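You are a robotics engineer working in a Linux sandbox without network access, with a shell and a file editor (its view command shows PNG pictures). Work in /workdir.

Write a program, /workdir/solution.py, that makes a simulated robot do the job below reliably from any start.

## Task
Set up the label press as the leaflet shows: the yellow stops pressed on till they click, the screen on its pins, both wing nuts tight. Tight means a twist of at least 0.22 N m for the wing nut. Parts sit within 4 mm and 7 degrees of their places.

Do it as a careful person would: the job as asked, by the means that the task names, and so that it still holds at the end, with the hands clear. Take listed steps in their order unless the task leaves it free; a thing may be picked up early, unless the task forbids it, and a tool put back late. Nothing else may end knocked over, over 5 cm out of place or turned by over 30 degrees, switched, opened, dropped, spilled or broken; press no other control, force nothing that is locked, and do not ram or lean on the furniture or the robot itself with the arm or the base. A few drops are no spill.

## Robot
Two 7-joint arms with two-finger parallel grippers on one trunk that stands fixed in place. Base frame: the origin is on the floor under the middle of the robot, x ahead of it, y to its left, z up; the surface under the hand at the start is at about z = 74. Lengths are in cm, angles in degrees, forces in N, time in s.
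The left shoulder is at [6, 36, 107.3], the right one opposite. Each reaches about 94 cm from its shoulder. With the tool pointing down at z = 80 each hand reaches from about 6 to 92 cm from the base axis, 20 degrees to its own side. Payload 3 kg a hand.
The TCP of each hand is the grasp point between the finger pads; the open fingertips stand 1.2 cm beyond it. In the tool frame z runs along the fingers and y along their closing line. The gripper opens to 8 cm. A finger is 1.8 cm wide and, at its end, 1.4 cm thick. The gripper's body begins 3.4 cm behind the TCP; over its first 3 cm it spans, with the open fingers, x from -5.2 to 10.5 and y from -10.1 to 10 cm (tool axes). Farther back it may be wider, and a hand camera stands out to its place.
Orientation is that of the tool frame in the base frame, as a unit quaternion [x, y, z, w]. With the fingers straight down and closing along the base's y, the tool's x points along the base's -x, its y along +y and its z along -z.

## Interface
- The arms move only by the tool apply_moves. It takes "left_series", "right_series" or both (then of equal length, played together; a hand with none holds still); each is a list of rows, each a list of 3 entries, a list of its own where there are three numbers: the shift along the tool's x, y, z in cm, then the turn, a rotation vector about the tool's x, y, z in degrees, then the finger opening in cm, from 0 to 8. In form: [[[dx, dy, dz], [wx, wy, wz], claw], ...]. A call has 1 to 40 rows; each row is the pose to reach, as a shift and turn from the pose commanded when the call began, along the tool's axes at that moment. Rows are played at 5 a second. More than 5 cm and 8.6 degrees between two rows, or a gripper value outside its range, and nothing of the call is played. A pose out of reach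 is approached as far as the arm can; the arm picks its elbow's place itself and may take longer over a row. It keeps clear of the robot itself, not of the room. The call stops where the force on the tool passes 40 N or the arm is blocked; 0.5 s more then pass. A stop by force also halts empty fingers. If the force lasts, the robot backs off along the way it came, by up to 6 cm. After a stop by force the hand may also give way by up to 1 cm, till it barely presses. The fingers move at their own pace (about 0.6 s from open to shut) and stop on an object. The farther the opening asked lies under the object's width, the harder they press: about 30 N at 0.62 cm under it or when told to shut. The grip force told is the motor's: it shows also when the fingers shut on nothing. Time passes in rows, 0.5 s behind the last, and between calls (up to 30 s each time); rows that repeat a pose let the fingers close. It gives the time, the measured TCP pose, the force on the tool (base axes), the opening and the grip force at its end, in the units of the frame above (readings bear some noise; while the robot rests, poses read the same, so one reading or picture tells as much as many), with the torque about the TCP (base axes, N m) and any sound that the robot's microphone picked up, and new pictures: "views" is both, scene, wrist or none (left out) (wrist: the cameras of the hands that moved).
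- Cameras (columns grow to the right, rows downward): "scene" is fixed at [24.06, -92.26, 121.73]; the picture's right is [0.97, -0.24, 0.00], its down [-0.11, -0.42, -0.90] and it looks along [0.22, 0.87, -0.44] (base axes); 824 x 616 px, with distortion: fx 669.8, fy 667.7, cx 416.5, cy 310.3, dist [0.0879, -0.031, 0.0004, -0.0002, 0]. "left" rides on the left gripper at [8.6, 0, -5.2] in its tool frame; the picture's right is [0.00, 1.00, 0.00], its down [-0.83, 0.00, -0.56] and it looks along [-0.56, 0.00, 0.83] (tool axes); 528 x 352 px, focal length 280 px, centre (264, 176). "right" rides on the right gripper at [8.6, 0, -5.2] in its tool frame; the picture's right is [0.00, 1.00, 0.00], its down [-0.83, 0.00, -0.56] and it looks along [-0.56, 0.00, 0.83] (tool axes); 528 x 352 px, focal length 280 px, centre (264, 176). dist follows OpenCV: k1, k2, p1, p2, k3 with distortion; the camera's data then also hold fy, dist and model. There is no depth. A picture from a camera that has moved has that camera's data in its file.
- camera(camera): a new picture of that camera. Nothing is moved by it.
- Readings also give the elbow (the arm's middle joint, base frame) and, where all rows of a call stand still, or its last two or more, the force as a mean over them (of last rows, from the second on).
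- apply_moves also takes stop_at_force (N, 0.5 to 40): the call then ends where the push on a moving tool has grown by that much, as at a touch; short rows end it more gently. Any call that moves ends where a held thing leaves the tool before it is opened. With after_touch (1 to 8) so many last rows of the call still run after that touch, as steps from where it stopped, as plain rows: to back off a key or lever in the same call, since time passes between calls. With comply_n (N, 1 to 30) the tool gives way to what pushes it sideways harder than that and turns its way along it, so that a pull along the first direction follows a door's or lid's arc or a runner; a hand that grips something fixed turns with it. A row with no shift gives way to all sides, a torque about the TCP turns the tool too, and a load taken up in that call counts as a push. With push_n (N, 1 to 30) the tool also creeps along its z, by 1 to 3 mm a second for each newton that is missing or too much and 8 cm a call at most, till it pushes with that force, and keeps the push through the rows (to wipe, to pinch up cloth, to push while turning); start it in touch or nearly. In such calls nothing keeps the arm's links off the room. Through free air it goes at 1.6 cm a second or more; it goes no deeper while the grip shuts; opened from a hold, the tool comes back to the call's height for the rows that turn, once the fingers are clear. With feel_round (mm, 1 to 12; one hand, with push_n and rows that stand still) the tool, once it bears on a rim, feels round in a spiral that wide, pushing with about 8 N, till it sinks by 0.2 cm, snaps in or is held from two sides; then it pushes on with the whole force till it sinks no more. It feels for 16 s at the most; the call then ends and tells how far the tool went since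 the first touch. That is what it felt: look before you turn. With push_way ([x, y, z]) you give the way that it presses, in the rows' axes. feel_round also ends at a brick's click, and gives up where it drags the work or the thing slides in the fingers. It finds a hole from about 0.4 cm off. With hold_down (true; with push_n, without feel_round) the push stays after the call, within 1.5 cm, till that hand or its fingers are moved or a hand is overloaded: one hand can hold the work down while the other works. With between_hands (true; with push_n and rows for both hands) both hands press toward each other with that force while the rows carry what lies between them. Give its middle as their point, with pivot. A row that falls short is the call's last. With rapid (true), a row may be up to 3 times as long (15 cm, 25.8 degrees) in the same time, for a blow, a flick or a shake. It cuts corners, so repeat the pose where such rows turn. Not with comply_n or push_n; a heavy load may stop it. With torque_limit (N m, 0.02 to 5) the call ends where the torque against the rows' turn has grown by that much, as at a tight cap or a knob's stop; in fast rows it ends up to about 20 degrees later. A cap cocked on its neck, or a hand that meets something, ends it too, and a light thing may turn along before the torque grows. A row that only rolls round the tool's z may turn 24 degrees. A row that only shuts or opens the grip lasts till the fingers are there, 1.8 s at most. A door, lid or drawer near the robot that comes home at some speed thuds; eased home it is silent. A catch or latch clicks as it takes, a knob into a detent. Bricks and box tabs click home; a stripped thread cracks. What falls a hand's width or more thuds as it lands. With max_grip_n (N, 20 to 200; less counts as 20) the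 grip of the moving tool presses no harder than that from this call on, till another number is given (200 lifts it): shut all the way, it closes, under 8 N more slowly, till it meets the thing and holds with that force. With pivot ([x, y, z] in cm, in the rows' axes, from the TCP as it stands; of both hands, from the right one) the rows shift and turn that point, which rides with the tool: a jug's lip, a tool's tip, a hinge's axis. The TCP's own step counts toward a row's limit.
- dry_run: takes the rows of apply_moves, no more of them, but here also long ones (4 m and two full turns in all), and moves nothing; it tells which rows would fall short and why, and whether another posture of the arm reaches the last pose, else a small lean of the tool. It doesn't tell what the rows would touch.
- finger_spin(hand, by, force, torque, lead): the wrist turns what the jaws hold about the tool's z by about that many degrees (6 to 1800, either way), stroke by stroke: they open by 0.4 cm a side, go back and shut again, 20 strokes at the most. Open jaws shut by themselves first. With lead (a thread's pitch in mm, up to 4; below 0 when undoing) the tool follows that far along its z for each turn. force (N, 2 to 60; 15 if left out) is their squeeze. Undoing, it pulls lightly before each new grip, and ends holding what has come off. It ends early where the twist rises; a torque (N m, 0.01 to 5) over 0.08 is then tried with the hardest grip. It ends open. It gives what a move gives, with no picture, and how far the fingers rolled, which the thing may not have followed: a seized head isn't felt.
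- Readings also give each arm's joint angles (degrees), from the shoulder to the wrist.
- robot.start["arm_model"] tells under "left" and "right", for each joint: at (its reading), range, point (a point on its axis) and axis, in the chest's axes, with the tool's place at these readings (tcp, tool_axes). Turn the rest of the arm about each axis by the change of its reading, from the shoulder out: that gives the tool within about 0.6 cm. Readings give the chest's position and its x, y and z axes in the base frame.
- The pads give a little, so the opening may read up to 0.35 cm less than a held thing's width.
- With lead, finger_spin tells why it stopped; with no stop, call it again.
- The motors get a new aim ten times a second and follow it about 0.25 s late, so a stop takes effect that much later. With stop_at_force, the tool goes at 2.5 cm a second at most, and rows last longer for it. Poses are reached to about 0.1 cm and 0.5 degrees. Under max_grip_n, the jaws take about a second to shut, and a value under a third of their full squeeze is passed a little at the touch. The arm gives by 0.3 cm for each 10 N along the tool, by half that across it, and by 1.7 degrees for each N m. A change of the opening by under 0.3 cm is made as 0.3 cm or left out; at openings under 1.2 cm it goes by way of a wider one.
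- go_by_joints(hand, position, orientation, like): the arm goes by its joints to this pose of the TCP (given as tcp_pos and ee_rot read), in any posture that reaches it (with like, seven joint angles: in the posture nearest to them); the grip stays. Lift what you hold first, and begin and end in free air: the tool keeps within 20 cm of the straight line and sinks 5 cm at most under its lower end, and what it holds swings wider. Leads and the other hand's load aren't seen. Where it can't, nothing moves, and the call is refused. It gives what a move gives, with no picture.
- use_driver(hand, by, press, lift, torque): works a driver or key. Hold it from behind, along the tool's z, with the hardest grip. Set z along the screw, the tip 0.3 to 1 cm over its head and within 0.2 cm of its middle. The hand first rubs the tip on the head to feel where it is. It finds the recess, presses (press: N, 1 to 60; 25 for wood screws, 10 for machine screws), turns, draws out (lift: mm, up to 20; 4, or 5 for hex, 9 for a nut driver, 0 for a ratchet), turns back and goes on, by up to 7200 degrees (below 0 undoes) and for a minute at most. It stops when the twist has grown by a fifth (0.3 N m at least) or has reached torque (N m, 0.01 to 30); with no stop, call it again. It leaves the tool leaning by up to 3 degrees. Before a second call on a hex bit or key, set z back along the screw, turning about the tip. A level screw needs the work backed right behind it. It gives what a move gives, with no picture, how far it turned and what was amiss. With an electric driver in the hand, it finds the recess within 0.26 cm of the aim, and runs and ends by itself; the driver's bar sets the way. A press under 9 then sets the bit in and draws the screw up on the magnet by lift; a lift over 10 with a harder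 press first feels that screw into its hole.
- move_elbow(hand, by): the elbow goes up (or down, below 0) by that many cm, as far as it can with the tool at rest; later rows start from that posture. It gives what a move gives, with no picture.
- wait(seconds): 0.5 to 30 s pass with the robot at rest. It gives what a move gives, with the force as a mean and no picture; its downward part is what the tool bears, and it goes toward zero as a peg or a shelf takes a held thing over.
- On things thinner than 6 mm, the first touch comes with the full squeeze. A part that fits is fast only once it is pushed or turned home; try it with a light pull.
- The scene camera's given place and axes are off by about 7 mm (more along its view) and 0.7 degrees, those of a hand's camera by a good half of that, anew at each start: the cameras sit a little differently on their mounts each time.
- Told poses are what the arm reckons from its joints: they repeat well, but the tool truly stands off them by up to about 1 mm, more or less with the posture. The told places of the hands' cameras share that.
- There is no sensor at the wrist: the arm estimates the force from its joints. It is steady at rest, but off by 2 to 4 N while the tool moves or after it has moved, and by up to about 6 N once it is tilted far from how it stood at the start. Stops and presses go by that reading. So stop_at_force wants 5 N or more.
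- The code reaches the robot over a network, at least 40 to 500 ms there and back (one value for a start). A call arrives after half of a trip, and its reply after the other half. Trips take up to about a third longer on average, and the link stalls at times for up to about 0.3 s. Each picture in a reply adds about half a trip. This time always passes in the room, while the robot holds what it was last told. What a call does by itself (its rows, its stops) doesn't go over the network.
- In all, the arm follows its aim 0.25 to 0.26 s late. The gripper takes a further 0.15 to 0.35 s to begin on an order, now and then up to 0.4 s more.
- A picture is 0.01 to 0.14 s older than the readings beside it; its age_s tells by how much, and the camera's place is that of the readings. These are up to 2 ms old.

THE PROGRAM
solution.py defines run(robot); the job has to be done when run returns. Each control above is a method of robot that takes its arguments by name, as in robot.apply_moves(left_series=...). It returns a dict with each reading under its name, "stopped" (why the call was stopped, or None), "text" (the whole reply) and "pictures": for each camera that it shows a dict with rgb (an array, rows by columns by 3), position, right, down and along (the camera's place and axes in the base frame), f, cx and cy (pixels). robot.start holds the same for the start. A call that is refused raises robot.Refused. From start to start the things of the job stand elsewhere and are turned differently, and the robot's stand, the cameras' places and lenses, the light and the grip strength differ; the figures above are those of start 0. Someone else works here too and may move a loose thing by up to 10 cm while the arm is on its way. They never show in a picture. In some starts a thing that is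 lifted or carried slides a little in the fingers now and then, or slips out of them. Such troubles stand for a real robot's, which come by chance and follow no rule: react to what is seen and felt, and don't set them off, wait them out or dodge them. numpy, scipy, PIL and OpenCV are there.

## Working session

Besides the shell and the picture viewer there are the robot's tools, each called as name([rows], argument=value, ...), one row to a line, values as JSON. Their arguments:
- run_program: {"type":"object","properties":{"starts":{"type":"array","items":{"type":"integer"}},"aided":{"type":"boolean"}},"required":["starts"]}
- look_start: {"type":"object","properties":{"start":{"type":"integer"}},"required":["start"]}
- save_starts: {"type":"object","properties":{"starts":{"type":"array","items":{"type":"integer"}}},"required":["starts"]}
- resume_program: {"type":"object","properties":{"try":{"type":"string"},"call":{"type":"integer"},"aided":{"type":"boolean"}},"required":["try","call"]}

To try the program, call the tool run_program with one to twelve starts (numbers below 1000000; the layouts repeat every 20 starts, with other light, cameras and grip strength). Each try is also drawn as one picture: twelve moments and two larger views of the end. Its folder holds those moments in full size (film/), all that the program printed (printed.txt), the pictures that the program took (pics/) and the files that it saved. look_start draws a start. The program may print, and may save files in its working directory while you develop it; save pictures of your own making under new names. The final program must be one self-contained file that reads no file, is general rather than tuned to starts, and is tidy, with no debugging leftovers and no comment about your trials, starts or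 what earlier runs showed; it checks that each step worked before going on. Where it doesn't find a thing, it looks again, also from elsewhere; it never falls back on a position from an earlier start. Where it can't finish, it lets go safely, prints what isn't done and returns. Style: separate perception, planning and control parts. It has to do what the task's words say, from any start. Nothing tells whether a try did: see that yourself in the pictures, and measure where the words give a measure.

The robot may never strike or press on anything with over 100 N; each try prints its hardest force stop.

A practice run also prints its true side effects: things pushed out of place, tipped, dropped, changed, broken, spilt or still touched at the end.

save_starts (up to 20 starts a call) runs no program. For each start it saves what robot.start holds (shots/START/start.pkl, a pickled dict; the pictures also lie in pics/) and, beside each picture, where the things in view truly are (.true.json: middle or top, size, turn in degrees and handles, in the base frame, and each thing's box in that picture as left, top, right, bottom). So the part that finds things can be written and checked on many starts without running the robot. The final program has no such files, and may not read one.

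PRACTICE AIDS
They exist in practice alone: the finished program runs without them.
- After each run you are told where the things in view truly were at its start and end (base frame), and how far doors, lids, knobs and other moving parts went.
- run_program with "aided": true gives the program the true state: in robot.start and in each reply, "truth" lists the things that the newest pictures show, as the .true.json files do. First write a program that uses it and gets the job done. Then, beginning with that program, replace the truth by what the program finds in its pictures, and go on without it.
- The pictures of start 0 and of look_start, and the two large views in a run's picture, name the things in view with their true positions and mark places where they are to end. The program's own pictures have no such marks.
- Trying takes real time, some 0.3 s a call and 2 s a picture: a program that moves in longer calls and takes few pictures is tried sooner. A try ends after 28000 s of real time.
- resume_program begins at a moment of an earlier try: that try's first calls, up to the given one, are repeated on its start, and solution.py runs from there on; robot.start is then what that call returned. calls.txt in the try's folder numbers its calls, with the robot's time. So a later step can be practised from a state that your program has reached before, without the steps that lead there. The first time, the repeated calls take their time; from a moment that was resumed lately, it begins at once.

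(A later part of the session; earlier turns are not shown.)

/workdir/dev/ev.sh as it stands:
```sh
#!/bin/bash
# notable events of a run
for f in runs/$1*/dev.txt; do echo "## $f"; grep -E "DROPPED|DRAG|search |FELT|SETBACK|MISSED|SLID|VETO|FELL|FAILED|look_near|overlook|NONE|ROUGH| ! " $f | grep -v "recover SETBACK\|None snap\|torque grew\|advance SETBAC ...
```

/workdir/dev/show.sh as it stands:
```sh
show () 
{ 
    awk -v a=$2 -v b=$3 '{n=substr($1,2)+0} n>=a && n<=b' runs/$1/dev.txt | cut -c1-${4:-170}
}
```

```bash
cd /workdir; dev/ev.sh 031 165 70 | grep -v look_near
```

```text
## runs/031_start25/dev.txt
[29] overlook
[98] DROPPED yellow stop at [ -2.71 -13.22   7.03]
[103] search 2 ('q 0.83', 'askew', array([ -2.7, -13.2,   5.1]), array([0.04, 0.04, 1.  ])) true (array([ -2.7, -13.2,   5.1]), 0)
[107] search 3 ('q 0.87', 'askew', array([ -2.7, -13.2,   5.1]), array([ 0.01, -0.01,  1.  ])) true (array([ -2.7, -13.2,   5.1]), 0)
[149]   ! apply_moves stopped in row 16 (right hand): the force on the tool changed by as much as was asked; the commanded pose now lies on the row's li snap
[195]   ! apply_moves stopped in row 16 (right hand): the force on the tool changed by as much as was asked; the commanded pose now lies on the row's li snap
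[226] DROPPED yellow stop at [ 9.55  8.42 10.25]
[230] search 2 ('q 0.87', 'askew', array([ 8.4, 11. ,  2.1]), array([-1.  ,  0.  , -0.06])) true (array([ 8.4, 11. ,  2.2]), 90)
[234] search 3 ('q 0.87', 'askew', array([ 8.3, 11. ,  2.1]), array([-1.  , -0.  , -0.04])) true (array([ 8.4, 11. ,  2.2]), 90)
[250] recheck SETBACK the yellow stop is not where it was
[250] take SETBACK the yellow stop is not where it was
[254] search 2 ('q 0.79', '', array([ 21.9, -16.7,   0.7]), array([-1.,  0.,  0.])) true (array([ 22. , -16.8,   0.7]), 90)
[298]   ! apply_moves stopped in row 3 (right hand): it sank and bears again, or is held from two sides; the commanded pose is now the measured one snap
[298] enter FELT [-0.02  0.  ]
[312] DROPPED platen at [ 4.85  5.88 10.16]
[316] search 2 ('q 0.89', 'askew', array([-0. ,  5.7,  4.2]), array([0.06, 0.28, 0.96])) true (array([0. , 5.7, 4.2]), 18)
[318] search 3 ('q 0.91', 'askew', array([-0.1,  5.7,  4.2]), array([0.06, 0.3 , 0.95])) true (array([0. , 5.7, 4.2]), 18)
[359] DROPPED rubber rest at [ -7.47 -16.49   7.09]
[363] search 2 ('q 0.76', '', array([ -9.3, -19. ,   1.1]), array([-1.,  0.,  0.])) true (array([ -9.3, -19. ,   1. ]), 90)
[368] recheck SETBACK the rubber rest is not where it was
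[368] take SETBACK the rubber rest is not where it was
[372] search 2 ('q 0.74', '', array([ 25.9, -39.5,   1.2]), array([0., 0., 1.])) true (array([ 25.9, -39.6,   1.1]), 0)
[456]   ! apply_moves stopped in row 4 (left hand): the held thing left the tool; the commanded pose is now the measured one 
[456] left FELL SHORT at [45.9 33.6 83.6] yaw -168 pitch -0 goal [42.7  2.2 85. ] yaw -32 pitch 0 29 joints [  30.    6.  -25.  156.    8.   19. -170.] [   3.    5. 
[461] search 2 ('q 0.82', '', array([ 5.2, 25.4,  1. ]), array([0., 0., 1.])) true (array([ 5.3, 25.4,  1. ]), 0)
[470] has_slid SLID
[470] mount SETBACK the screen has slid in the fingers
[491] insert MISSED
[496] insert MISSED
[496] mount SETBACK the screen does not go into its place
[530] DROPPED clamp bar at [ 9.54 -4.04  9.46]
[534] search 2 ('q 0.97', 'askew', array([ 8.2, -4.1,  6.8]), array([0.34, 0.  , 0.94])) true (array([ 8.3, -4.2,  6.9]), 21)
[536] search 3 ('q 0.83', 'askew', array([ 8.2, -4.1,  6.9]), array([0.34, 0.01, 0.94])) true (array([ 8.3, -4.2,  6.9]), 21)
[576] DROPPED washer at [ 7.6  -8.87  9.35]
[580] search 2 ('q 0.86', 'askew', array([ 7.6, -9.1,  1.6]), array([-0.02, -0.01,  1.  ])) true (array([ 7.6, -9.2,  1.6]), 0)
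[582] search 3 ('q 0.68', 'askew', array([ 7.6, -9.1,  1.6]), array([-0.02, -0.03,  1.  ])) true (array([ 7.6, -9.2,  1.6]), 0)
[600] next_transfer washer  ROUGH left [49.2 -8.  76.8] yaw -105 pitch -0 c14 -> [62.8 19.8 75.3] yaw -15 pitch -0 c10 
[603] recheck SETBACK the washer is not where it was
[603] take SETBACK the washer is not where it was
[607] search 2 ('q 0.97', 'askew', array([ 7.6, -9.2,  1.7]), array([-0.06, -0.03,  1.  ])) true (array([ 7.6, -9.2,  1.6]), 0)
[609] search 3 ('q 0.73', 'askew', array([ 7.6, -9.2,  1.7]), array([-0.05, -0.02,  1.  ])) true (array([ 7.6, -9.2,  1.6]), 0)
[609] next_transfer washer  ROUGH right [49.3 -8.1 76.8] yaw 75 pitch -0 c15 -> [ 42.8 -19.8  75.3] yaw -165 pitch -0 c22 
[614] recheck SETBACK the washer is not where it was
[614] take SETBACK the washer is not where it was
[618] search 2 ('q 0.76', 'askew', array([ 7.6, -9.1,  1.6]), array([-0.02,  0.  ,  1.  ])) true (array([ 7.6, -9.2,  1.6]), 0)
[620] search 3 ('q 0.65', 'askew', array([ 7.6, -9.2,  1.6]), array([-0.02, -0.02,  1.  ])) true (array([ 7.6, -9.2,  1.6]), 0)
[620] next_transfer washer  ROUGH left [49.2 -8.  76.8] yaw -105 pitch 0 c29 -> [62.8 19.8 75.3] yaw -15 pitch 0 c10 
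[623] recheck SETBACK the washer is not where it was
[623] take SETBACK the washer is not where it was
[627] search 2 ('q 0.94', 'askew', array([ 7.6, -9.2,  1.7]), array([-0.05, -0.01,  1.  ])) true (array([ 7.6, -9.2,  1.6]), 0)
[629] search 3 ('q 0.73', 'askew', array([ 7.6, -9.2,  1.7]), array([-0.03, -0.03,  1.  ])) true (array([ 7.6, -9.2,  1.6]), 0)
[629] next_transfer washer  ROUGH right [49.3 -8.1 76.8] yaw 75 pitch 0 c30 -> [ 42.8 -19.8  75.3] yaw -165 pitch -0 c22 
[632] recheck SETBACK the washer is not where it was
[632] take SETBACK the washer is not where it was
[636] search 2 ('q 0.75', 'askew', array([ 7.6, -9.1,  1.5]), array([-0.04,  0.01,  1.  ])) true (array([ 7.6, -9.2,  1.6]), 0)
[638] search 3 ('q 0.63', 'askew', array([ 7.6, -9.2,  1.6]), array([-0.  , -0.01,  1.  ])) true (array([ 7.6, -9.2,  1.6]), 0)
[638] next_transfer washer  ROUGH right [49.4 -7.9 77. ] yaw -90 pitch 22 c42 -> [ 42.6 -20.4  75.5] yaw -30 pitch 22 c23 
## runs/031_start27/dev.txt
[29] overlook
[59] recheck SETBACK the yellow stop is not where it was
[59] take SETBACK the yellow stop is not where it was
[63] search 2 ('q 0.78', '', array([-12. , -39.8,   0.7]), array([-1.,  0.,  0.])) true (array([-12. , -39.8,   0.7]), 90)
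[69] take SETBACK the yellow stop lies turned another way
[107] DROPPED yellow stop at [ 1.02  2.03 10.25]
[111] search 2 ('q 0.38', 'askew', array([-13.9,   6.6,   1.2]), array([-0.17,  0.43,  0.89])) true (array([3.2, 8.5, 2.2]), 90)
[115] search 3 ('q 0.31', 'askew', array([-14.2,   7. ,   1.1]), array([ 0.19, -0.38,  0.91])) true (array([3.2, 8.5, 2.2]), 90)
[117] search 4 ('q 0.25', 'askew', array([-14.1,   7.2,   1.3]), array([-0.18, -0.28,  0.94])) true (array([3.2, 8.5, 2.2]), 90)
[119] search 5 ('q 0.25', 'askew', array([-14.1,   7. ,   1. ]), array([-0.18, -0.33, -0.93])) true (array([3.2, 8.5, 2.2]), 90)
[150] overlook
[154] search 2 ('q 0.98', 'askew', array([3.3, 8.5, 2.2]), array([-1.  , -0.  ,  0.04])) true (array([3.2, 8.5, 2.2]), 90)
[156] search 3 ('q 0.86', 'askew', array([3.3, 8.5, 2.2]), array([-1.  , -0.01,  0.02])) true (array([3.2, 8.5, 2.2]), 90)
[248]   ! apply_moves stopped in row 3 (right hand): it sank and bears again, or is held from two sides; the commanded pose is now the measured one 
[248] enter FELT [-0.   -0.04]
[249]   ! apply_moves stopped in row 16 (right hand): the force on the tool changed by as much as was asked; the commanded pose now lies on the row's li snap
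[302] DROPPED yellow stop at [-7.15 -3.54  7.03]
[306] search 2 ('q 0.89', 'askew', array([-7.3, -3.4,  2.5]), array([-0.01,  0.01,  1.  ])) true (array([-7.3, -3.5,  2.6]), 0)
[308] search 3 ('q 0.82', 'askew', array([-7.3, -3.5,  2.6]), array([0.02, 0.  , 1.  ])) true (array([-7.3, -3.5,  2.6]), 0)
[350] DROPPED platen at [ 3.13  4.4  10.16]
[354] search 2 ('q 0.94', 'askew', array([0.8, 8.6, 3.5]), array([0.  , 0.34, 0.94])) true (array([0.8, 8.6, 3.4]), 160)
[356] search 3 ('q 0.95', 'askew', array([0.8, 8.6, 3.4]), array([0.  , 0.34, 0.94])) true (array([0.8, 8.6, 3.4]), 160)
[399] DROPPED rubber rest at [-5.17  3.47  7.1 ]
[403] search 2 ('q 0.44', 'askew', array([-5.2,  4.3,  2.5]), array([-0.98, -0.2 , -0.09])) true (array([-5.2,  4.3,  2.5]), 90)
[405] search 3 ('q 0.49', 'askew', array([-5.2,  4.3,  2.5]), array([-0.93, -0.37,  0.01])) true (array([-5.2,  4.3,  2.5]), 90)
[407] search 4 ('q 0.46', 'askew', array([-5.2,  4.3,  2.6]), array([-0.93,  0.37,  0.01])) true (array([-5.2,  4.3,  2.5]), 90)
[411] search 5 ('q 0.48', 'askew', array([-5.2,  4.3,  2.6]), array([-1.  ,  0.01,  0.01])) true (array([-5.2,  4.3,  2.5]), 90)
[495] DROPPED screen at [-1.79  0.41 10.16]
[499] search 2 ('q 0.84', 'askew', array([-1.8,  0.4,  4.7]), array([0.01, 0.01, 1.  ])) true (array([-1.7,  0.4, 10.1]), 0)
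[501] search 3 ('q 0.86', 'askew', array([-1.8,  0.4,  4.8]), array([0., 0., 1.])) true (array([-1.7,  0.4, 10.1]), 0)
[541] DROPPED clamp bar at [13.19 -3.6  10.16]
[545] search 2 ('q 0.99', 'askew', array([13.1, -3.6,  6. ]), array([-0.01,  0.  ,  1.  ])) true (array([ 15.6, -26.7,   1.5]), 0)
[547] search 3 ('q 0.88', 'askew', array([13.1, -3.6,  6. ]), array([ 0.01, -0.  ,  1.  ])) true (array([ 15.6, -26.7,   1.5]), 0)
[588] DROPPED washer at [ 9.69 -8.77  9.27]
[592] search 2 ('q 0.94', 'askew', array([  9. , -11.4,   1.6]), array([-0.02, -0.04,  1.  ])) true (array([ 13.9, -43.2,   1.3]), 0)
[594] search 3 ('q 0.91', 'askew', array([  9. , -11.4,   1.6]), array([-0.04, -0.02,  1.  ])) true (array([ 13.9, -43.2,   1.3]), 0)
[613] next_transfer washer  ROUGH right [55.9 -9.5 76.8] yaw 75 pitch -0 c2 -> [ 71.  -16.   75.3] yaw -75 pitch -0 c1 
[639] DROPPED washer at [ 19.92 -12.34   9.27]
[643] search 2 ('q 0.91', '', array([ 19.9, -12.2,   0.1]), array([0., 0., 1.])) true (array([ 13.9, -43.2,   1.3]), 0)
[643] next_transfer washer  ROUGH right [ 66.8 -10.3  75.3] yaw 0 pitch 0 c1 -> [ 73.  -16.   75.3] yaw 60 pitch 0 c0 
[701] DROPPED wing nut at [ 3.68 -5.11 10.21]
[705] search 2 ('q 0.76', 'askew', array([ 2. , -3.4,  4.3]), array([-0.97,  0.01, -0.24])) true (array([-14. ,   8.1,   0.7]), 90)
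[707] search 3 ('q 0.75', 'askew', array([ 1.9, -3.4,  4.6]), array([-0.89,  0.04, -0.45])) true (array([-14. ,   8.1,   0.7]), 90)
[808]   ! apply_moves stopped in row 1 (right hand): the held thing left the tool; the commanded pose is now the measured one 
[810] next_transfer wing nut  ROUGH right [48.7 -1.5 79.5] yaw 90 pitch -0 c5 -> [ 72.8 -15.8  75.7] yaw 30 pitch -0 c4 
[824] recheck SETBACK the wing nut is not where it was
[824] take SETBACK the wing nut is not where it was
[828] search 2 ('q 0.48', '', array([ 25.7, -17.2,   0.7]), array([-0.85,  0.  , -0.53])) true (array([-11.8, -28.2,   0.7]), 90)
[830] search 3 ('q 0.69', '', array([ 25.7, -17.2,   0.7]), array([-0.85,  0.  , -0.53])) true (array([-11.8, -28.2,   0.7]), 90)
[830] next_transfer wing nut  ROUGH right [ 72.5 -15.3  75.7] yaw 90 pitch -0 c4 -> [ 73.  -27.9  75.7] yaw -0 pitch -0 c2 
[844] recheck SETBACK the wing nut is not where it was
[844] take SETBACK the wing nut is not where it was
[848] search 2 ('q 0.70', '', array([ 24.8, -28.9,   0.8]), array([-0.96, -0.29,  0.  ])) true (array([-11.8, -28.2,   0.7]), 90)
[887] DROPPED wing nut at [ 7.64 -5.57 10.21]
[893] search 2 ('q 0.34', 'askew', array([ 5.6, -4.6,  4.6]), array([ 0.33, -0.08,  0.94])) true (array([-11.8, -28.2,   0.7]), 90)
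[895] search 3 ('q 0.23', 'askew', array([ 6.1, -4.5,  5.7]), array([ 0.04, -0.06,  1.  ])) true (array([-11.8, -28.2,   0.7]), 90)
[897] search 4 ('q 0.55', 'askew', array([10. ,  5. ,  7.7]), array([-0.02,  0.01,  1.  ])) true (array([-11.8, -28.2,   0.7]), 90)
```

```bash
cd /workdir && sed -i 's/ true (array.*//' runs/031_start2*/dev.txt; . dev/show.sh; show 031_start25 639 1200 150 | grep -v "UNWIND\|lower\|set_open\|in hand\|advance\|look_near\|search\|take SETB" | awk 'NR<14||NR>1000' ; echo ...; show 031_start25 720 1200 150 | grep -v "UNWIND\|lower\|set_open\|in hand\|advance\|look_near\|search\|take SETB" | grep -v "washer" | head -30; echo; show 031_start27 897 1400 150 | grep -v "UNWIND\|lower\|set_open\|in hand\|advance\|look_near\|take SETB" | head -70
```

```text
[640] recheck SETBACK the washer is not where it was
[646] next_transfer washer  ROUGH left [49.2 -8.  76.8] yaw -105 pitch -0 c44 -> [62.8 19.8 75.3] yaw -15 pitch -0 c10 
[649] recheck SETBACK the washer is not where it was
[655] next_transfer washer  ROUGH right [49.3 -8.1 76.8] yaw 75 pitch -0 c45 -> [ 64.8 -14.2  75.3] yaw 165 pitch -0 c11 
[660] recheck SETBACK the washer is not where it was
[666] next_transfer washer  ROUGH right [49.5 -7.7 77. ] yaw -90 pitch 22 c51 -> [ 42.3 -20.2  75.5] yaw -30 pitch 22 c11 
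[668] recheck SETBACK the washer is not where it was
[674] next_transfer washer  ROUGH left [49.3 -8.  76.8] yaw -105 pitch -0 c59 -> [62.8 19.8 75.3] yaw -15 pitch -0 c10 
[679] recheck SETBACK the washer is not where it was
[685] next_transfer washer  ROUGH right [49.5 -7.5 76.8] yaw 90 pitch 0 c61 -> [ 42.2 -19.9  75.3] yaw -150 pitch -0 c16 
[690] recheck SETBACK the washer is not where it was
[696] next_transfer washer  ROUGH right [49.4 -7.9 77.1] yaw -90 pitch 22 c67 -> [ 42.6 -20.4  75.5] yaw -30 pitch 22 c19 
[698] recheck SETBACK the washer is not where it was
...
[747] == checkpoint step 10
[747] next_transfer wing nut   right [ 59.7 -20.5  75.3] yaw 11 pitch 0 c3 -> [ 62.1 -21.7  75.3] yaw -30 pitch 0 c3 
[752] recheck wing nut q 0.66 cert 0.0 [ 59.84 -20.86  74.75] [59.9, -20.9, 74.7]
[763] next_transfer wing nut   right [ 61.5 -23.   75.3] yaw 63 pitch -0 c6 -> [ 42.2 -22.5  76.6] yaw -60 pitch 58 c6 
[765] recheck wing nut q 0.69 cert 0.0 [ 62.1  -22.08  74.75] [62.2, -22.1, 74.7]
[773]   ! apply_moves stopped in row 18 (right hand): the held thing left the tool; the commanded pose is now the measured one 
[773] t: 2125.4 left_tcp_pos: [42.38, 58.1, 102.9] left_ee_rot: [0.002, 1.0, -0.004, -0.001] left_ft_force: [0.0, 0.3, -0.5] left_ft_torque: [-0.1, 0.
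[773] right FELL SHORT at [ 44.7 -22.7  81.6] yaw -45 pitch -0 goal [ 42.2 -22.5  82.5] yaw -60 pitch 58 35 joints [ 15.  10.   4. 154.  -2.  15.  65.
[774] set_down SETBACK the wing nut is not where it was
[780] next_transfer wing nut  ROUGH right [60.1 -6.9 75.5] yaw -15 pitch 14 c10 -> [ 62.7 -24.5  75.5] yaw -15 pitch 14 c10 
[782] recheck wing nut q 0.62 cert 0.0 [59.44 -6.46 74.75] [59.5, -6.5, 74.7]
[793] next_transfer wing nut   right [ 60.9 -24.7  75.3] yaw 35 pitch 0 c6 -> [ 40.2 -22.5  76.6] yaw -60 pitch 58 c6 
[795] recheck SETBACK the wing nut is not where it was
[799] next_transfer wing nut   right [ 60.9 -24.6  75.3] yaw -156 pitch -0 c8 -> [ 62.1 -36.3  75.3] yaw 30 pitch -0 c3 
[801] recheck wing nut q 0.75 cert 0.0 [ 61.06 -24.95  74.75] [61.1, -25.0, 74.7]
[812] next_transfer wing nut   right [ 61.3 -35.2  75.3] yaw -61 pitch 0 c6 -> [ 40.2 -22.5  76.6] yaw -60 pitch 58 c6 
[814] recheck wing nut q 0.70 cert 0.0 [ 61.86 -36.06  74.75] [62.0, -36.1, 74.7]
[825] next_transfer wing nut   left [ 40.6 -23.1  75.9] yaw -44 pitch -2 c13 -> [52.   7.  82.5] yaw -0 pitch 0 c0 FINAL
[828] recheck wing nut q 0.77 cert 0.0 [ 40.7  -23.17  75.07] [40.8, -23.2, 75.0]
[836] DROPPED wing nut at [ 6.23 -7.54 10.21]
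[845] next_transfer wing nut  ROUGH right [ 50.  -23.4  77. ] yaw -60 pitch 14 c7 -> [ 62.2 -23.2  77. ] yaw 0 pitch 14 c7 
[850] recheck wing nut q 0.70 cert 0.0 [ 49.13 -23.61  75.26] [49.2, -23.6, 75.3]
[857]   ! apply_moves stopped in row 24 (right hand): the held thing left the tool; the commanded pose is now the measured one 
[857] set_down SETBACK the wing nut is not where it was
[863] next_transfer wing nut   right [ 63.  -22.2  75.3] yaw -176 pitch 0 c7 -> [ 41.9 -22.6  76.6] yaw -90 pitch 58 c12 
[865] recheck wing nut q 0.67 cert 0.0 [ 61.86 -22.33  74.75] [61.9, -22.3, 74.7]
[879] next_transfer wing nut   right [ 41.9 -23.3  75.9] yaw 72 pitch 2 c12 -> [52.   7.  82.5] yaw 180 pitch 0 c1 FINAL
[881] recheck wing nut q 0.66 cert 0.0 [ 41.62 -23.77  75.07] [41.7, -23.7, 75.0]
[887]   ! apply_moves stopped in row 5 (right hand): the held thing left the tool; the commanded pose is now the measured one 
[887] t: 2457.6 left_tcp_pos: [41.91, 58.0, 103.0] left_ee_rot: [0.0, 1.0, -0.002, -0.001] left_ft_force: [-0.7, 0.4, 0.0] left_ft_torque: [-0.06, -0.

[897] search 4 ('q 0.55', 'askew', array([10. ,  5. ,  7.7]), array([-0.02,  0.01,  1.  ]))
[897] next_transfer wing nut   left [57.   6.9 82.5] yaw -73 pitch 1 c0 -> [67.  20.  75.9] yaw 17 pitch -0 c0 
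[900] recheck wing nut q 0.67 cert 0.0 [56.96  6.98 81.67] [33.0, 10.1, 74.7]
[906]   ! apply_moves stopped in row 3 (left hand): the held thing left the tool; the commanded pose is now the measured one 
[906] t: 2398.6 left_tcp_pos: [56.96, 6.98, 86.61] left_ee_rot: [0.593, 0.805, 0.005, -0.001] left_ft_force: [0.2, 1.4, -0.3] left_ft_torque: [-0.22, 
[906] left FELL SHORT at [56.9  6.9 86.6] yaw -73 pitch 0 goal [67.  20.  81.9] yaw 17 pitch -0 20 joints [  6.  26.  24. 119. -17.  38. -31.] [ 30.  
[907] set_down SETBACK the wing nut is not where it was
[911] search 2 ('q 0.29', 'askew', array([1.2, 0.2, 4.1]), array([-0.9 , -0.02, -0.44]))
[913] search 3 ('q 0.40', 'askew', array([ 5.4, -4.1,  4.5]), array([-0.35, -0.68, -0.65]))
[915] search 4 ('q 0.70', 'askew', array([ 5.7, -4.2,  5. ]), array([ 0.63, -0.55,  0.55]))
[915] next_transfer wing nut DRAG TOUCH left [52.9 -2.9 81.8] yaw -0 pitch 0 c25 -> [48.3  1.7 81.8] yaw -0 pitch 0 c25 
[924] search 2 ('q 0.78', 'askew', array([2.3, 0.1, 4.4]), array([-0.95,  0.01, -0.31]))
[926] search 3 ('q 0.78', 'askew', array([2.1, 0. , 4.7]), array([-0.95,  0.27, -0.15]))
[926] next_transfer wing nut   left [49.3  1.9 79.6] yaw -58 pitch 4 c11 -> [52.7 40.4 75.6] yaw 91 pitch 20 c11 
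[928] recheck wing nut q 0.80 cert 0.0 [49.14  2.05 78.68] [33.0, 10.1, 74.7]
[938] next_transfer wing nut   left [54.  40.1 75.3] yaw -172 pitch -0 c10 -> [65.2 42.5 76.6] yaw 60 pitch 58 c6 
[941] recheck wing nut q 0.76 cert 0.0 [52.74 40.2  74.75] [33.0, 10.1, 74.7]
[954] next_transfer wing nut   left [65.6 43.1 75.9] yaw 43 pitch -2 c0 -> [57.  -3.1 82.5] yaw -0 pitch 0 c0 FINAL
[956] recheck wing nut q 0.70 cert 0.0 [65.69 43.08 75.07] [33.0, 10.1, 74.7]
[973] engage True 
[1018]   ! apply_moves stopped in row 17 (left hand): the torque grew by the amount asked; the commanded pose is now the measured one 
[1018] stroke True [  11.   40.   29.  105.  -28.   42. -111.]
[1019]   ! apply_moves stopped in row 5 (left hand): the torque grew by the amount asked; the commanded pose is now the measured one 
[1019] stroke True [   9.   41.   31.  105.  -30.   42. -120.]
[1022] tighten
[1022] == checkpoint step 12
[1022] next_transfer counterweight   left [46.1 47.  75.4] yaw -0 pitch 0 c10 -> [63.6  1.9 80. ] yaw -0 pitch 0 c0 FINAL
[1026] recheck counterweight q 0.49 cert 0.0 [45.93 47.06 74.6 ] [46.1, 47.1, 74.6]
[1033]   ! apply_moves None thud
[1034] DROPPED counterweight at [ 9.63 15.24 11.16]
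[1038] search 2 ('q 0.98', 'askew', array([ 9.7, 15.2,  2. ]), array([ 0.  , -0.03,  1.  ]))
[1040] search 3 ('q 0.81', 'askew', array([ 9.7, 15.2,  2. ]), array([ 0.  , -0.03,  1.  ]))
[1040] next_transfer counterweight   left [41.8 25.3 75.4] yaw -0 pitch 0 c15 -> [63.6  1.9 80. ] yaw 180 pitch 0 c1 FINAL
[1042] recheck counterweight q 0.52 cert 0.0 [41.78 25.35 74.6 ] [41.9, 25.4, 74.6]
[1057] confirm True  [(0.64, array([0.1 , 0.01]))]
[1057] == checkpoint step 13
[1057] next_transfer counterweight   left [56.7 17.2 76.8] yaw -46 pitch -1 c0 -> [51.  40.  75.4] yaw -1 pitch 0 c6 
[1059] recheck counterweight q 0.65 cert 0.0 [56.71 17.11 75.97] [41.9, 25.4, 74.6]
[1069] next_transfer counterweight   left [50.9 40.  75.4] yaw -1 pitch 0 c6 -> [63.6  1.9 81.2] yaw 165 pitch 0 c1 FINAL
[1071] recheck counterweight q 0.55 cert 0.0 [50.7  40.05 74.6 ] [46.1, 47.1, 74.6]
[1078]   ! apply_moves None thud
[1079] DROPPED counterweight at [10.27 12.19 10.46]
[1083] search 2 ('q 0.80', 'askew', array([10.4, 12.4,  1.9]), array([-0.01,  0.  ,  1.  ]))
[1085] search 3 ('q 0.76', 'askew', array([10.3, 12.3,  2. ]), array([-0.02,  0.01,  1.  ]))
[1085] next_transfer counterweight   left [57.3 14.3 76.8] yaw -60 pitch 1 c1 -> [51.  40.  75.4] yaw -0 pitch 0 c6 
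[1087] recheck counterweight q 0.84 cert 0.0 [57.32 14.29 76.  ] [41.9, 25.4, 74.6]
[1097] next_transfer counterweight   left [51.  39.9 75.4] yaw -0 pitch 0 c6 -> [63.6  1.9 81.2] yaw -165 pitch 0 c1 FINAL
[1099] recheck counterweight q 0.55 cert 0.0 [50.92 39.94 74.6 ] [46.1, 47.1, 74.6]
[1114] confirm True  [(0.68, array([0.01, 0.01]))]
[1114] == checkpoint step 14
[1114] next_transfer ink pot   left [34.8 40.8 78.2] yaw -0 pitch 52 c3 -> [49.2 40.  78.4] yaw -0 pitch 47 c3 
[1116] recheck ink pot q 0.75 cert 0.0 [34.6  40.82 76.83] [34.7, 40.9, 76.8]
[1128] next_transfer ink pot   left [49.3 40.1 79.4] yaw -0 pitch -0 c3 -> [46.  14.  80.9] yaw -75 pitch 0 c1 FINAL
[1130] recheck ink pot q 0.46 cert 0.0 [49.12 40.34 76.83] [34.7, 40.9, 76.8]
[1138] DROPPED ink pot at [ 0.97 13.9   7.48]
[1142] search 2 ('q 0.63', '', array([ 0.4, 24.6,  2.6]), array([-1.,  0.,  0.]))
[1142] next_transfer ink pot   left [48.4 27.5 76.8] yaw 42 pitch 52 c3 -> [48.9 40.2 78.4] yaw -75 pitch -33 c3 
[1144] recheck ink pot q 0.40 cert 0.0 [47.39 26.53 76.6 ] [34.7, 40.9, 76.8]
[1155] next_transfer ink pot   left [48.9 40.3 79.4] yaw 0 pitch 0 c3 -> [46.  14.  80.9] yaw -105 pitch 0 c1 FINAL
[1157] recheck ink pot q 0.52 cert 0.0 [48.99 40.16 76.83] [34.7, 40.9, 76.8]
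[1172] confirm True  [(0.78, array([-0.18,  0.07]))]
[1172] == checkpoint step 15
[1172] next_transfer squeegee   right [ 59.9 -49.5  79.4] yaw -84 pitch 0 c0 -> [ 45.9 -10.5  80.9] yaw -0 pitch 0 c0 FINAL
[1175] recheck squeegee q 0.63 cert 0.0 [ 59.9  -49.63  77.03] [59.9, -49.6, 77.0]
[1183] DROPPED squeegee at [ -3.12 -12.24   8.97]
[1187] search 2 ('q 0.55', 'askew', array([-7.4, -3.3,  8. ]), array([-0.22,  0.98,  0.  ]))
[1189] search 3 ('q 0.51', 'askew', array([ 12.6, -25.8,   4.1]), array([-0.11, -0.13,  0.98]))
[1191] search 4 ('q 0.52', 'askew', array([-5.9, -9. ,  4.9]), array([ 0.  , -0.48,  0.88]))
[1193] search 5 ('q 0.38', 'askew', array([-1.9, -8.4,  6.2]), array([-0.01,  0.24,  0.97]))
[1193] next_transfer squeegee   left [45.1 -7.  82.5] yaw -1 pitch 1 c0 -> [65.  42.  79.4] yaw -1 pitch 0 c0 
```

```bash
cd /workdir; wc -l src/*.py; ls dev; ls runs | tail -20
```

```text
    16 src/00_head.py
   184 src/10_geometry.py
    82 src/20_kit.py
   177 src/22_kinds.py
    23 src/24_seats.py
   196 src/30_perception.py
    98 src/32_detection.py
   122 src/33_things.py
    40 src/34_calibration.py
   147 src/35_scene.py
    24 src/36_in_hand.py
   104 src/40_planning.py
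   362 src/42_planner.py
    36 src/44_routes.py
   155 src/50_control.py
   160 src/52_job.py
   318 src/54_fitter.py
    18 src/58_run.py
  2262 total
__pycache__
build.py
calib.pkl
ed.py
edge0.py
ev.sh
explore_lib.py
fit_press.py
fit_press2.py
handeye.py
harness.py
load.py
mode.txt
mont.py
offplan.py
prep.py
show.sh
st.py
tri.py
x_drag.py
x_drop.py
x_feel.py
x_hand.py
x_joint.py
x_nut.py
x_reach.py
x_run.py
x_survey.py
021_start1
022_start1
023_start1
023_start2
023_start6
023_start9
024_start22
024_start24
024_start26
025_start0
026_start26
027_start22
028_start23
028_start24
028_start25
028_start27
029_start0
030_start0
031_start25
031_start27
```

```bash
cd /workdir; cat src/54_fitter.py
```

```text
@dataclass
class Load:
    """A thing in a hand: how it was taken, its pose in the tool frame and a picture of it then."""
    thing: Thing
    hold: Hold
    pose: np.ndarray
    view: View


class Fitter:
    """Takes the parts one by one and fits them."""

    ROUNDS, SEARCHES = 30, 5
    HOVER = 6.0
    TOUCH = 8.0

    def __init__(self, place):
        self.place, self.scene = place, place.scene
        self.failed, self.load, self.slides = [], None, 0

    def install(self, seat):
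        """Fits one part, with new tries after each setback."""
        trouble, self.slides, overlooks = None, 0, self.place.overlooks
        for _ in range(self.ROUNDS):
            if self.place.overlooks - overlooks >= self.SEARCHES:
                break
            try:
                if trouble:
                    self.recover(trouble)
                    trouble = None
                if self.scene.occupant(seat):
                    return self.finish(self.scene.occupant(seat))
                self.advance(seat)
            except TROUBLES as setback:
                trouble = setback
        raise trouble or Setback(f"the {seat.kind.name} could not be brought to its place")

    def advance(self, seat):
        """Makes the next transfer on the way to filling a seat."""
        if not self.scene.loose(seat.kind):
            self.place.find_again(seat.kind)
        transfer = next_transfer(self.scene, self.place.by_readiness(), self.scene.loose(seat.kind),
                                 self.scene.press @ seat.pose, self.failed)
        if transfer is None:
            self.scene.survey(self.place.overlook())
            raise Setback(f"no {seat.kind.name} was found where it can be taken")
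        if transfer.dragged:
            self.failed.append(transfer.take)
            self.drag(transfer)
        if transfer.thing.kind is STOPS and transfer.thing.certainty < 1 and not transfer.take.grip.rough:
            if self.place.inspect(transfer.thing):
                return
        with self.trying(transfer.take):
            self.take(transfer.thing, transfer.take)
        with self.trying(transfer.give):
            if transfer.final:
                self.mount(transfer.give, seat)
            else:
                self.set_down(transfer.give)

    def finish(self, part):
        """A stop has clicked by now. A nut is yet to be tightened, and any other part to be seen in its place."""
        if part.kind is NUTS:
            Wrench(self.place.working, part.pose).tighten()
        elif part.kind is not STOPS and not self.place.confirm(part):
            raise Lost(part)

    @contextmanager
    def trying(self, hold):
        """A hold that ends in a setback is remembered, so that others are tried first."""
        self.failed.append(hold)
        yield
        self.failed.pop()

    def recover(self, trouble):
        """Frees the hand, and finds what went astray."""
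        lost = trouble if isinstance(trouble, Lost) else None
        if self.load:
            try:
                self.put_away()
            except Lost as slipped:
                lost = slipped
        if lost:
            self.scene.forget(lost.thing)
            self.place.find_again(lost.thing.kind, lost.around)

    def put_away(self):
        """Sets what is in the hand on a free spot."""
        load, arm = self.load, self.load.hold.arm
        self.check_grip()
        planner = Planner(self.scene, [arm], load.thing, self.failed)
        hold = planner.put_down(arm, load.hold.grip, arm.pose @ inverse(load.hold.grip.pose)) or load.hold
        load.thing.certainty = 0.0
        with self.trying(hold):
            self.set_down(hold, 2.5)

    # ---- Taking and carrying ----

    def take(self, thing, hold):
        """Looks at the thing on the way down to it, grips it, and notes how it sits in the hand."""
        arm, kind, others = hold.arm, thing.kind, self.scene.bodies(thing)
        planned = hold.tool @ inverse(hold.grip.pose)
        thing.pose, arm.opening = planned, hold.opening
        self.place.go(arm, shift(z=self.HOVER) @ hold.tool)
        views = [arm.look()]
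        self.place.recheck(thing, views)

        def aim():
            return (thing.pose if hold.grip.rough else thing.level) @ hold.grip.pose

        if np.abs(aim() - hold.tool)[:3, :3].max() > 0.4:
            raise Setback(f"the {kind.name} lies turned another way")
        if arm.lower(shift(z=2.4) @ aim(), self.TOUCH, slow=0) > 0.4:
            raise Lost(thing)
        views.append(arm.look())
        spin = kind.spin(thing.pose)
        thing.pose = fit_pose(views, kind.shape, thing.pose, freedom(0.3, 0.3, 0.15, yaw=spin), others)[0]
        if fit_pose(views[1:], kind.shape, thing.pose, freedom(0.05, 0.05), others, (2,))[1] < 0.2:
            raise Lost(thing)
        feel = 0.45 * (kind is WASHERS or len(thing.rolls) > 1)
        if arm.lower(shift(z=-feel) @ aim(), self.TOUCH, slow=0.6 + feel) > feel + 0.3:
            arm.release(hold.opening)
            raise Lost(thing)
        if feel:
            arm.play([at_height(arm.pose, arm.measured[2, 3] + 0.04)])
        arm.set_opening(0)
        if not (arm.gap > 0.5 if hold.grip.rough else -0.6 < arm.gap - hold.grip.width < 0.3):
            arm.release(hold.opening)
            raise Lost(thing)
        view = arm.look()
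        miss = carry(inverse(view.tool), aim()[:3, 3])
        pose = view.tool @ shift(miss[0], 0, miss[2]) @ inverse(aim()) @ thing.pose
        if spin and not hold.grip.rough:
            pose = fit_pose([view], kind.shape, pose, freedom(0.2, 0.2, yaw=spin / 2), others, (6, 4, 3, 2))[0]
        self.load = Load(thing, replace(hold, tool=view.tool), inverse(view.tool) @ pose, view)

    def drag(self, transfer):
        """Draws a thing into the open, where it has to be found anew."""
        hold, arm = transfer.take, transfer.take.arm
        move, arm.opening = transfer.give.tool @ inverse(hold.tool), hold.opening
        self.place.go(arm, shift(z=self.HOVER) @ drawn_back(hold.tool))
        if arm.lower(drawn_back(hold.tool), self.TOUCH, slow=0) < 0.4:
            beyond = [] if hold.grip else path_between(hold.tool, shift(z=-0.8) @ hold.tool, step=0.15)
            arm.probe(path_between(arm.pose, hold.tool, step=0.2) + beyond, self.TOUCH)
            if hold.grip:
                arm.set_opening(0)
                arm.play(path_between(arm.pose, shift(z=0.1) @ move @ arm.pose, step=0.3), stop_at_force=20)
                arm.set_opening(hold.opening)
            else:
                arm.play([arm.pose] * 4 + path_between(arm.pose, move @ arm.pose, step=0.3), push_n=self.TOUCH)
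            arm.pose = arm.measured.copy()
            arm.play(path_between(arm.pose, drawn_back(arm.pose, 1.0), step=0.4))
        raise Lost(transfer.thing, carry(move, transfer.thing.middle))

    def check_grip(self):
        """Makes sure that the fingers still hold something."""
        load, arm = self.load, self.load.hold.arm
        if arm.gap < 0.25:
            self.load = None
            raise Lost(load.thing, np.r_[arm.pose[:2, 3], TABLE + 1])

    def carry_to(self, tool):
        load, arm = self.load, self.load.hold.arm
        try:
            self.place.go(arm, tool, load)
        except Setback:
            arm.read(arm.robot.wait(seconds=1.0))
            self.check_grip()
            raise

    def look_at_load(self):
        """A picture with the load in it. One that has slid is to be taken anew, unless that has not helped."""
        self.check_grip()
        load, shape = self.load, self.load.thing.kind.shape
        view = load.hold.arm.look()
        if has_slid(load.view, view, shape, load.pose):
            self.slides += 1
            if self.slides % 3:
                raise Setback(f"the {load.thing.kind.name} has slid in the fingers")
        view.load = [(shape, view.tool @ load.pose)]
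        return view

    def set_down(self, hold, leeway=1.3):
        """Puts the load down. As it may have sunk or swung in the fingers, it may meet its support sooner than expected."""
        load, arm, kind = self.load, hold.arm, self.load.thing.kind
        support = kind.shape.bottom(hold.tool @ inverse(hold.grip.pose))
        tool = shift(z=support - kind.shape.bottom(hold.tool @ load.pose)) @ hold.tool
        self.carry_to(shift(z=self.HOVER) @ tool)
        short = arm.lower(shift(z=-0.15) @ tool, self.TOUCH, slow=0.9)
        self.check_grip()
        if short > leeway + 0.15 * kind.shape.radius:
            self.scene.rule_out(tool[:3, 3])
            raise Setback(f"the spot for the {kind.name} is taken")
        load.thing.pose, load.thing.askew, self.load = come_to_rest(kind, arm.measured @ load.pose, support), False, None
        arm.release(hold.opening)

    # ---- Fitting ----

    def mount(self, hold, seat):
        """Looks at the press on the way down to the seat, and brings the load home."""
        load, arm, thing = self.load, hold.arm, self.load.thing
        target = inverse(self.scene.press) @ hold.tool @ inverse(hold.grip.pose)
        if seat.kind is NUTS:
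            target = target @ turn(z=arm.kinematics.winding(hold.tool) + Wrench.REACH)
        tool = self.scene.press @ target @ inverse(load.pose)
        self.carry_to(shift(z=seat.guided + 5.0) @ tool)
        views = [self.look_at_load()]
        if arm.lower(shift(z=seat.guided + 1.2) @ tool, self.TOUCH, slow=0) > 0.4:
            raise Setback(f"the way to the {thing.kind.name}'s place is blocked")
        views.append(self.look_at_load())
        press = fit_pose(views, PRESS, self.scene.press, freedom(0.3, 0.3, 0.2, yaw=0.3), self.scene.bodies(thing)[1:])[0]
        if not any(self.insert(press @ target, seat, feeling) for feeling in (seat.kind is not NUTS, True)):
            raise Setback(f"the {thing.kind.name} does not go into its place")
        thing.pose, thing.seat, self.load = self.scene.press @ target, seat, None
        if seat.kind is not NUTS:
            arm.release(hold.opening)

    def insert(self, home, seat, feeling):
        """One try at bringing the load to this pose. True if it went."""
        arm, back = self.load.hold.arm, inverse(self.load.pose)
        above = shift(z=seat.guided + 0.4) @ home @ back
        clear = at_height(arm.pose, above[2, 3])
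        arm.play(path_between(arm.pose, clear, step=0.45) + path_between(clear, above))
        self.check_grip()
        arm.pose, arm.heard = arm.measured.copy(), ""
        if seat.kind is SQUEEGEES:
            home = self.dip_corner(home, seat.guided)
        else:
            home = self.enter(home @ back, seat.guided, feeling) @ home
        self.check_grip()
        if seat.kind is NUTS:
            return Wrench(arm, home).engage()
        tool = home @ back
        for force in (self.TOUCH, 18):
            if 0.25 < (arm.measured - tool)[2, 3] < seat.guided - 0.35:
                arm.lower(tool, force, seat.guided)
        self.check_grip()
        short = (arm.measured - tool)[2, 3]
        return short < 0.75 and self.press_home(arm) if seat.kind is STOPS else short < 0.5

    def enter(self, tool, depth, feeling=True):
        """Lowers the load onto its pin or into its slot. On a rim it feels for the way in. Gives how far aside that lay."""
        arm = self.load.hold.arm
        if arm.lower(tool, self.TOUCH, depth) < depth - 0.35 or not feeling:
            return np.eye(4)
        arm.feel_round()
        return shift(*(arm.measured - tool)[:2, 3])

    def dip_corner(self, home, depth):
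        """Starts a blade in its slot: one corner first, along to the slot's end, then the other. Gives its home as it was felt."""
        arm, back = self.load.hold.arm, inverse(self.load.pose)

        def tool(end, along, tilt, height=-0.7):
            corner = shift(x=end * SQUEEGEE.corners[:, 0].max())
            return home @ shift(end * along, 0, depth + height) @ corner @ turn(y=end * tilt) @ inverse(corner) @ back

        end = min((1, -1), key=lambda end: tool(end, 0, 7)[2, 2])
        arm.move(tool(end, -0.5, 7, 0.4))
        home = home @ shift(y=self.enter(tool(end, -0.5, 7), 0.8)[:3, 3] @ home[:3, 1])
        if (arm.measured - tool(end, -0.5, 7))[2, 3] < 0.45:
            arm.play(path_between(arm.pose, tool(end, 0.25, 7), step=0.15) + [tool(end, 0.25, tilt) for tilt in spread(6, 0, 0.75)]
                     + [tool(end, 0.05, 0, -1.0)], stop_at_force=25)
        return home

    @staticmethod
    def press_home(arm):
        """Pushes a stop till it clicks."""
        for force in (28, 35):
            if "snap" not in arm.heard:
                arm.lower(shift(z=-1.3) @ arm.pose, force, slow=1.3, tries=1)
        return "snap" in arm.heard


class Wrench:
    """Turns a wing nut down its stud."""

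    REACH = 100.0
    TORQUE = 0.5

    def __init__(self, arm, nut):
        self.arm, self.axis = arm, nut[:3, 3]

    def engage(self):
        """Starts the held nut on its thread. True if a light pull then shows it to be fast."""
        arm = self.arm
        arm.play([shift(z=-0.12) @ arm.measured])
        jammed = arm.spin(self.axis, 2 * self.REACH, 8, torque_limit=self.TORQUE)
        arm.relax()
        start = arm.pose
        fast = arm.probe(path_between(start, shift(z=0.6) @ start, step=0.1), 8)
        if fast and not jammed:
            arm.play([start])
            return True
        arm.spin(self.axis, -self.REACH - arm.kinematics.winding(arm.pose), 8)
        return False

    def stroke(self, angle, step):
        """True if the nut's twist stopped the stroke."""
        return "torque" in (self.arm.spin(self.arm.pose[:3, 3], angle, step, torque_limit=self.TORQUE) or "")

    def tighten(self):
        """The open fingers push the wings round, half a turn at a time, till the twist stops them twice in a row."""
        arm, play = self.arm, 67.0
        arm.set_opening(5.4)
        arm.move(tool_pose(self.axis + (0, 0, FINGERTIP + 0.6), tool_yaw(arm.pose)))
        for _ in range(18):
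            wound = arm.kinematics.winding(arm.pose)
            back = play + 180 * (wound - play > 40)
            arm.spin(arm.pose[:3, 3], -back, 22)
            arm.set_opening(2.2)
            if self.stroke(self.REACH - wound + back, 12) and self.stroke(45, 3):
                return arm.release(3.2)
            arm.set_opening(5.4)
            play = 20.0
        arm.release(5.4)
        raise Setback("the wing nut does not get tight")
```

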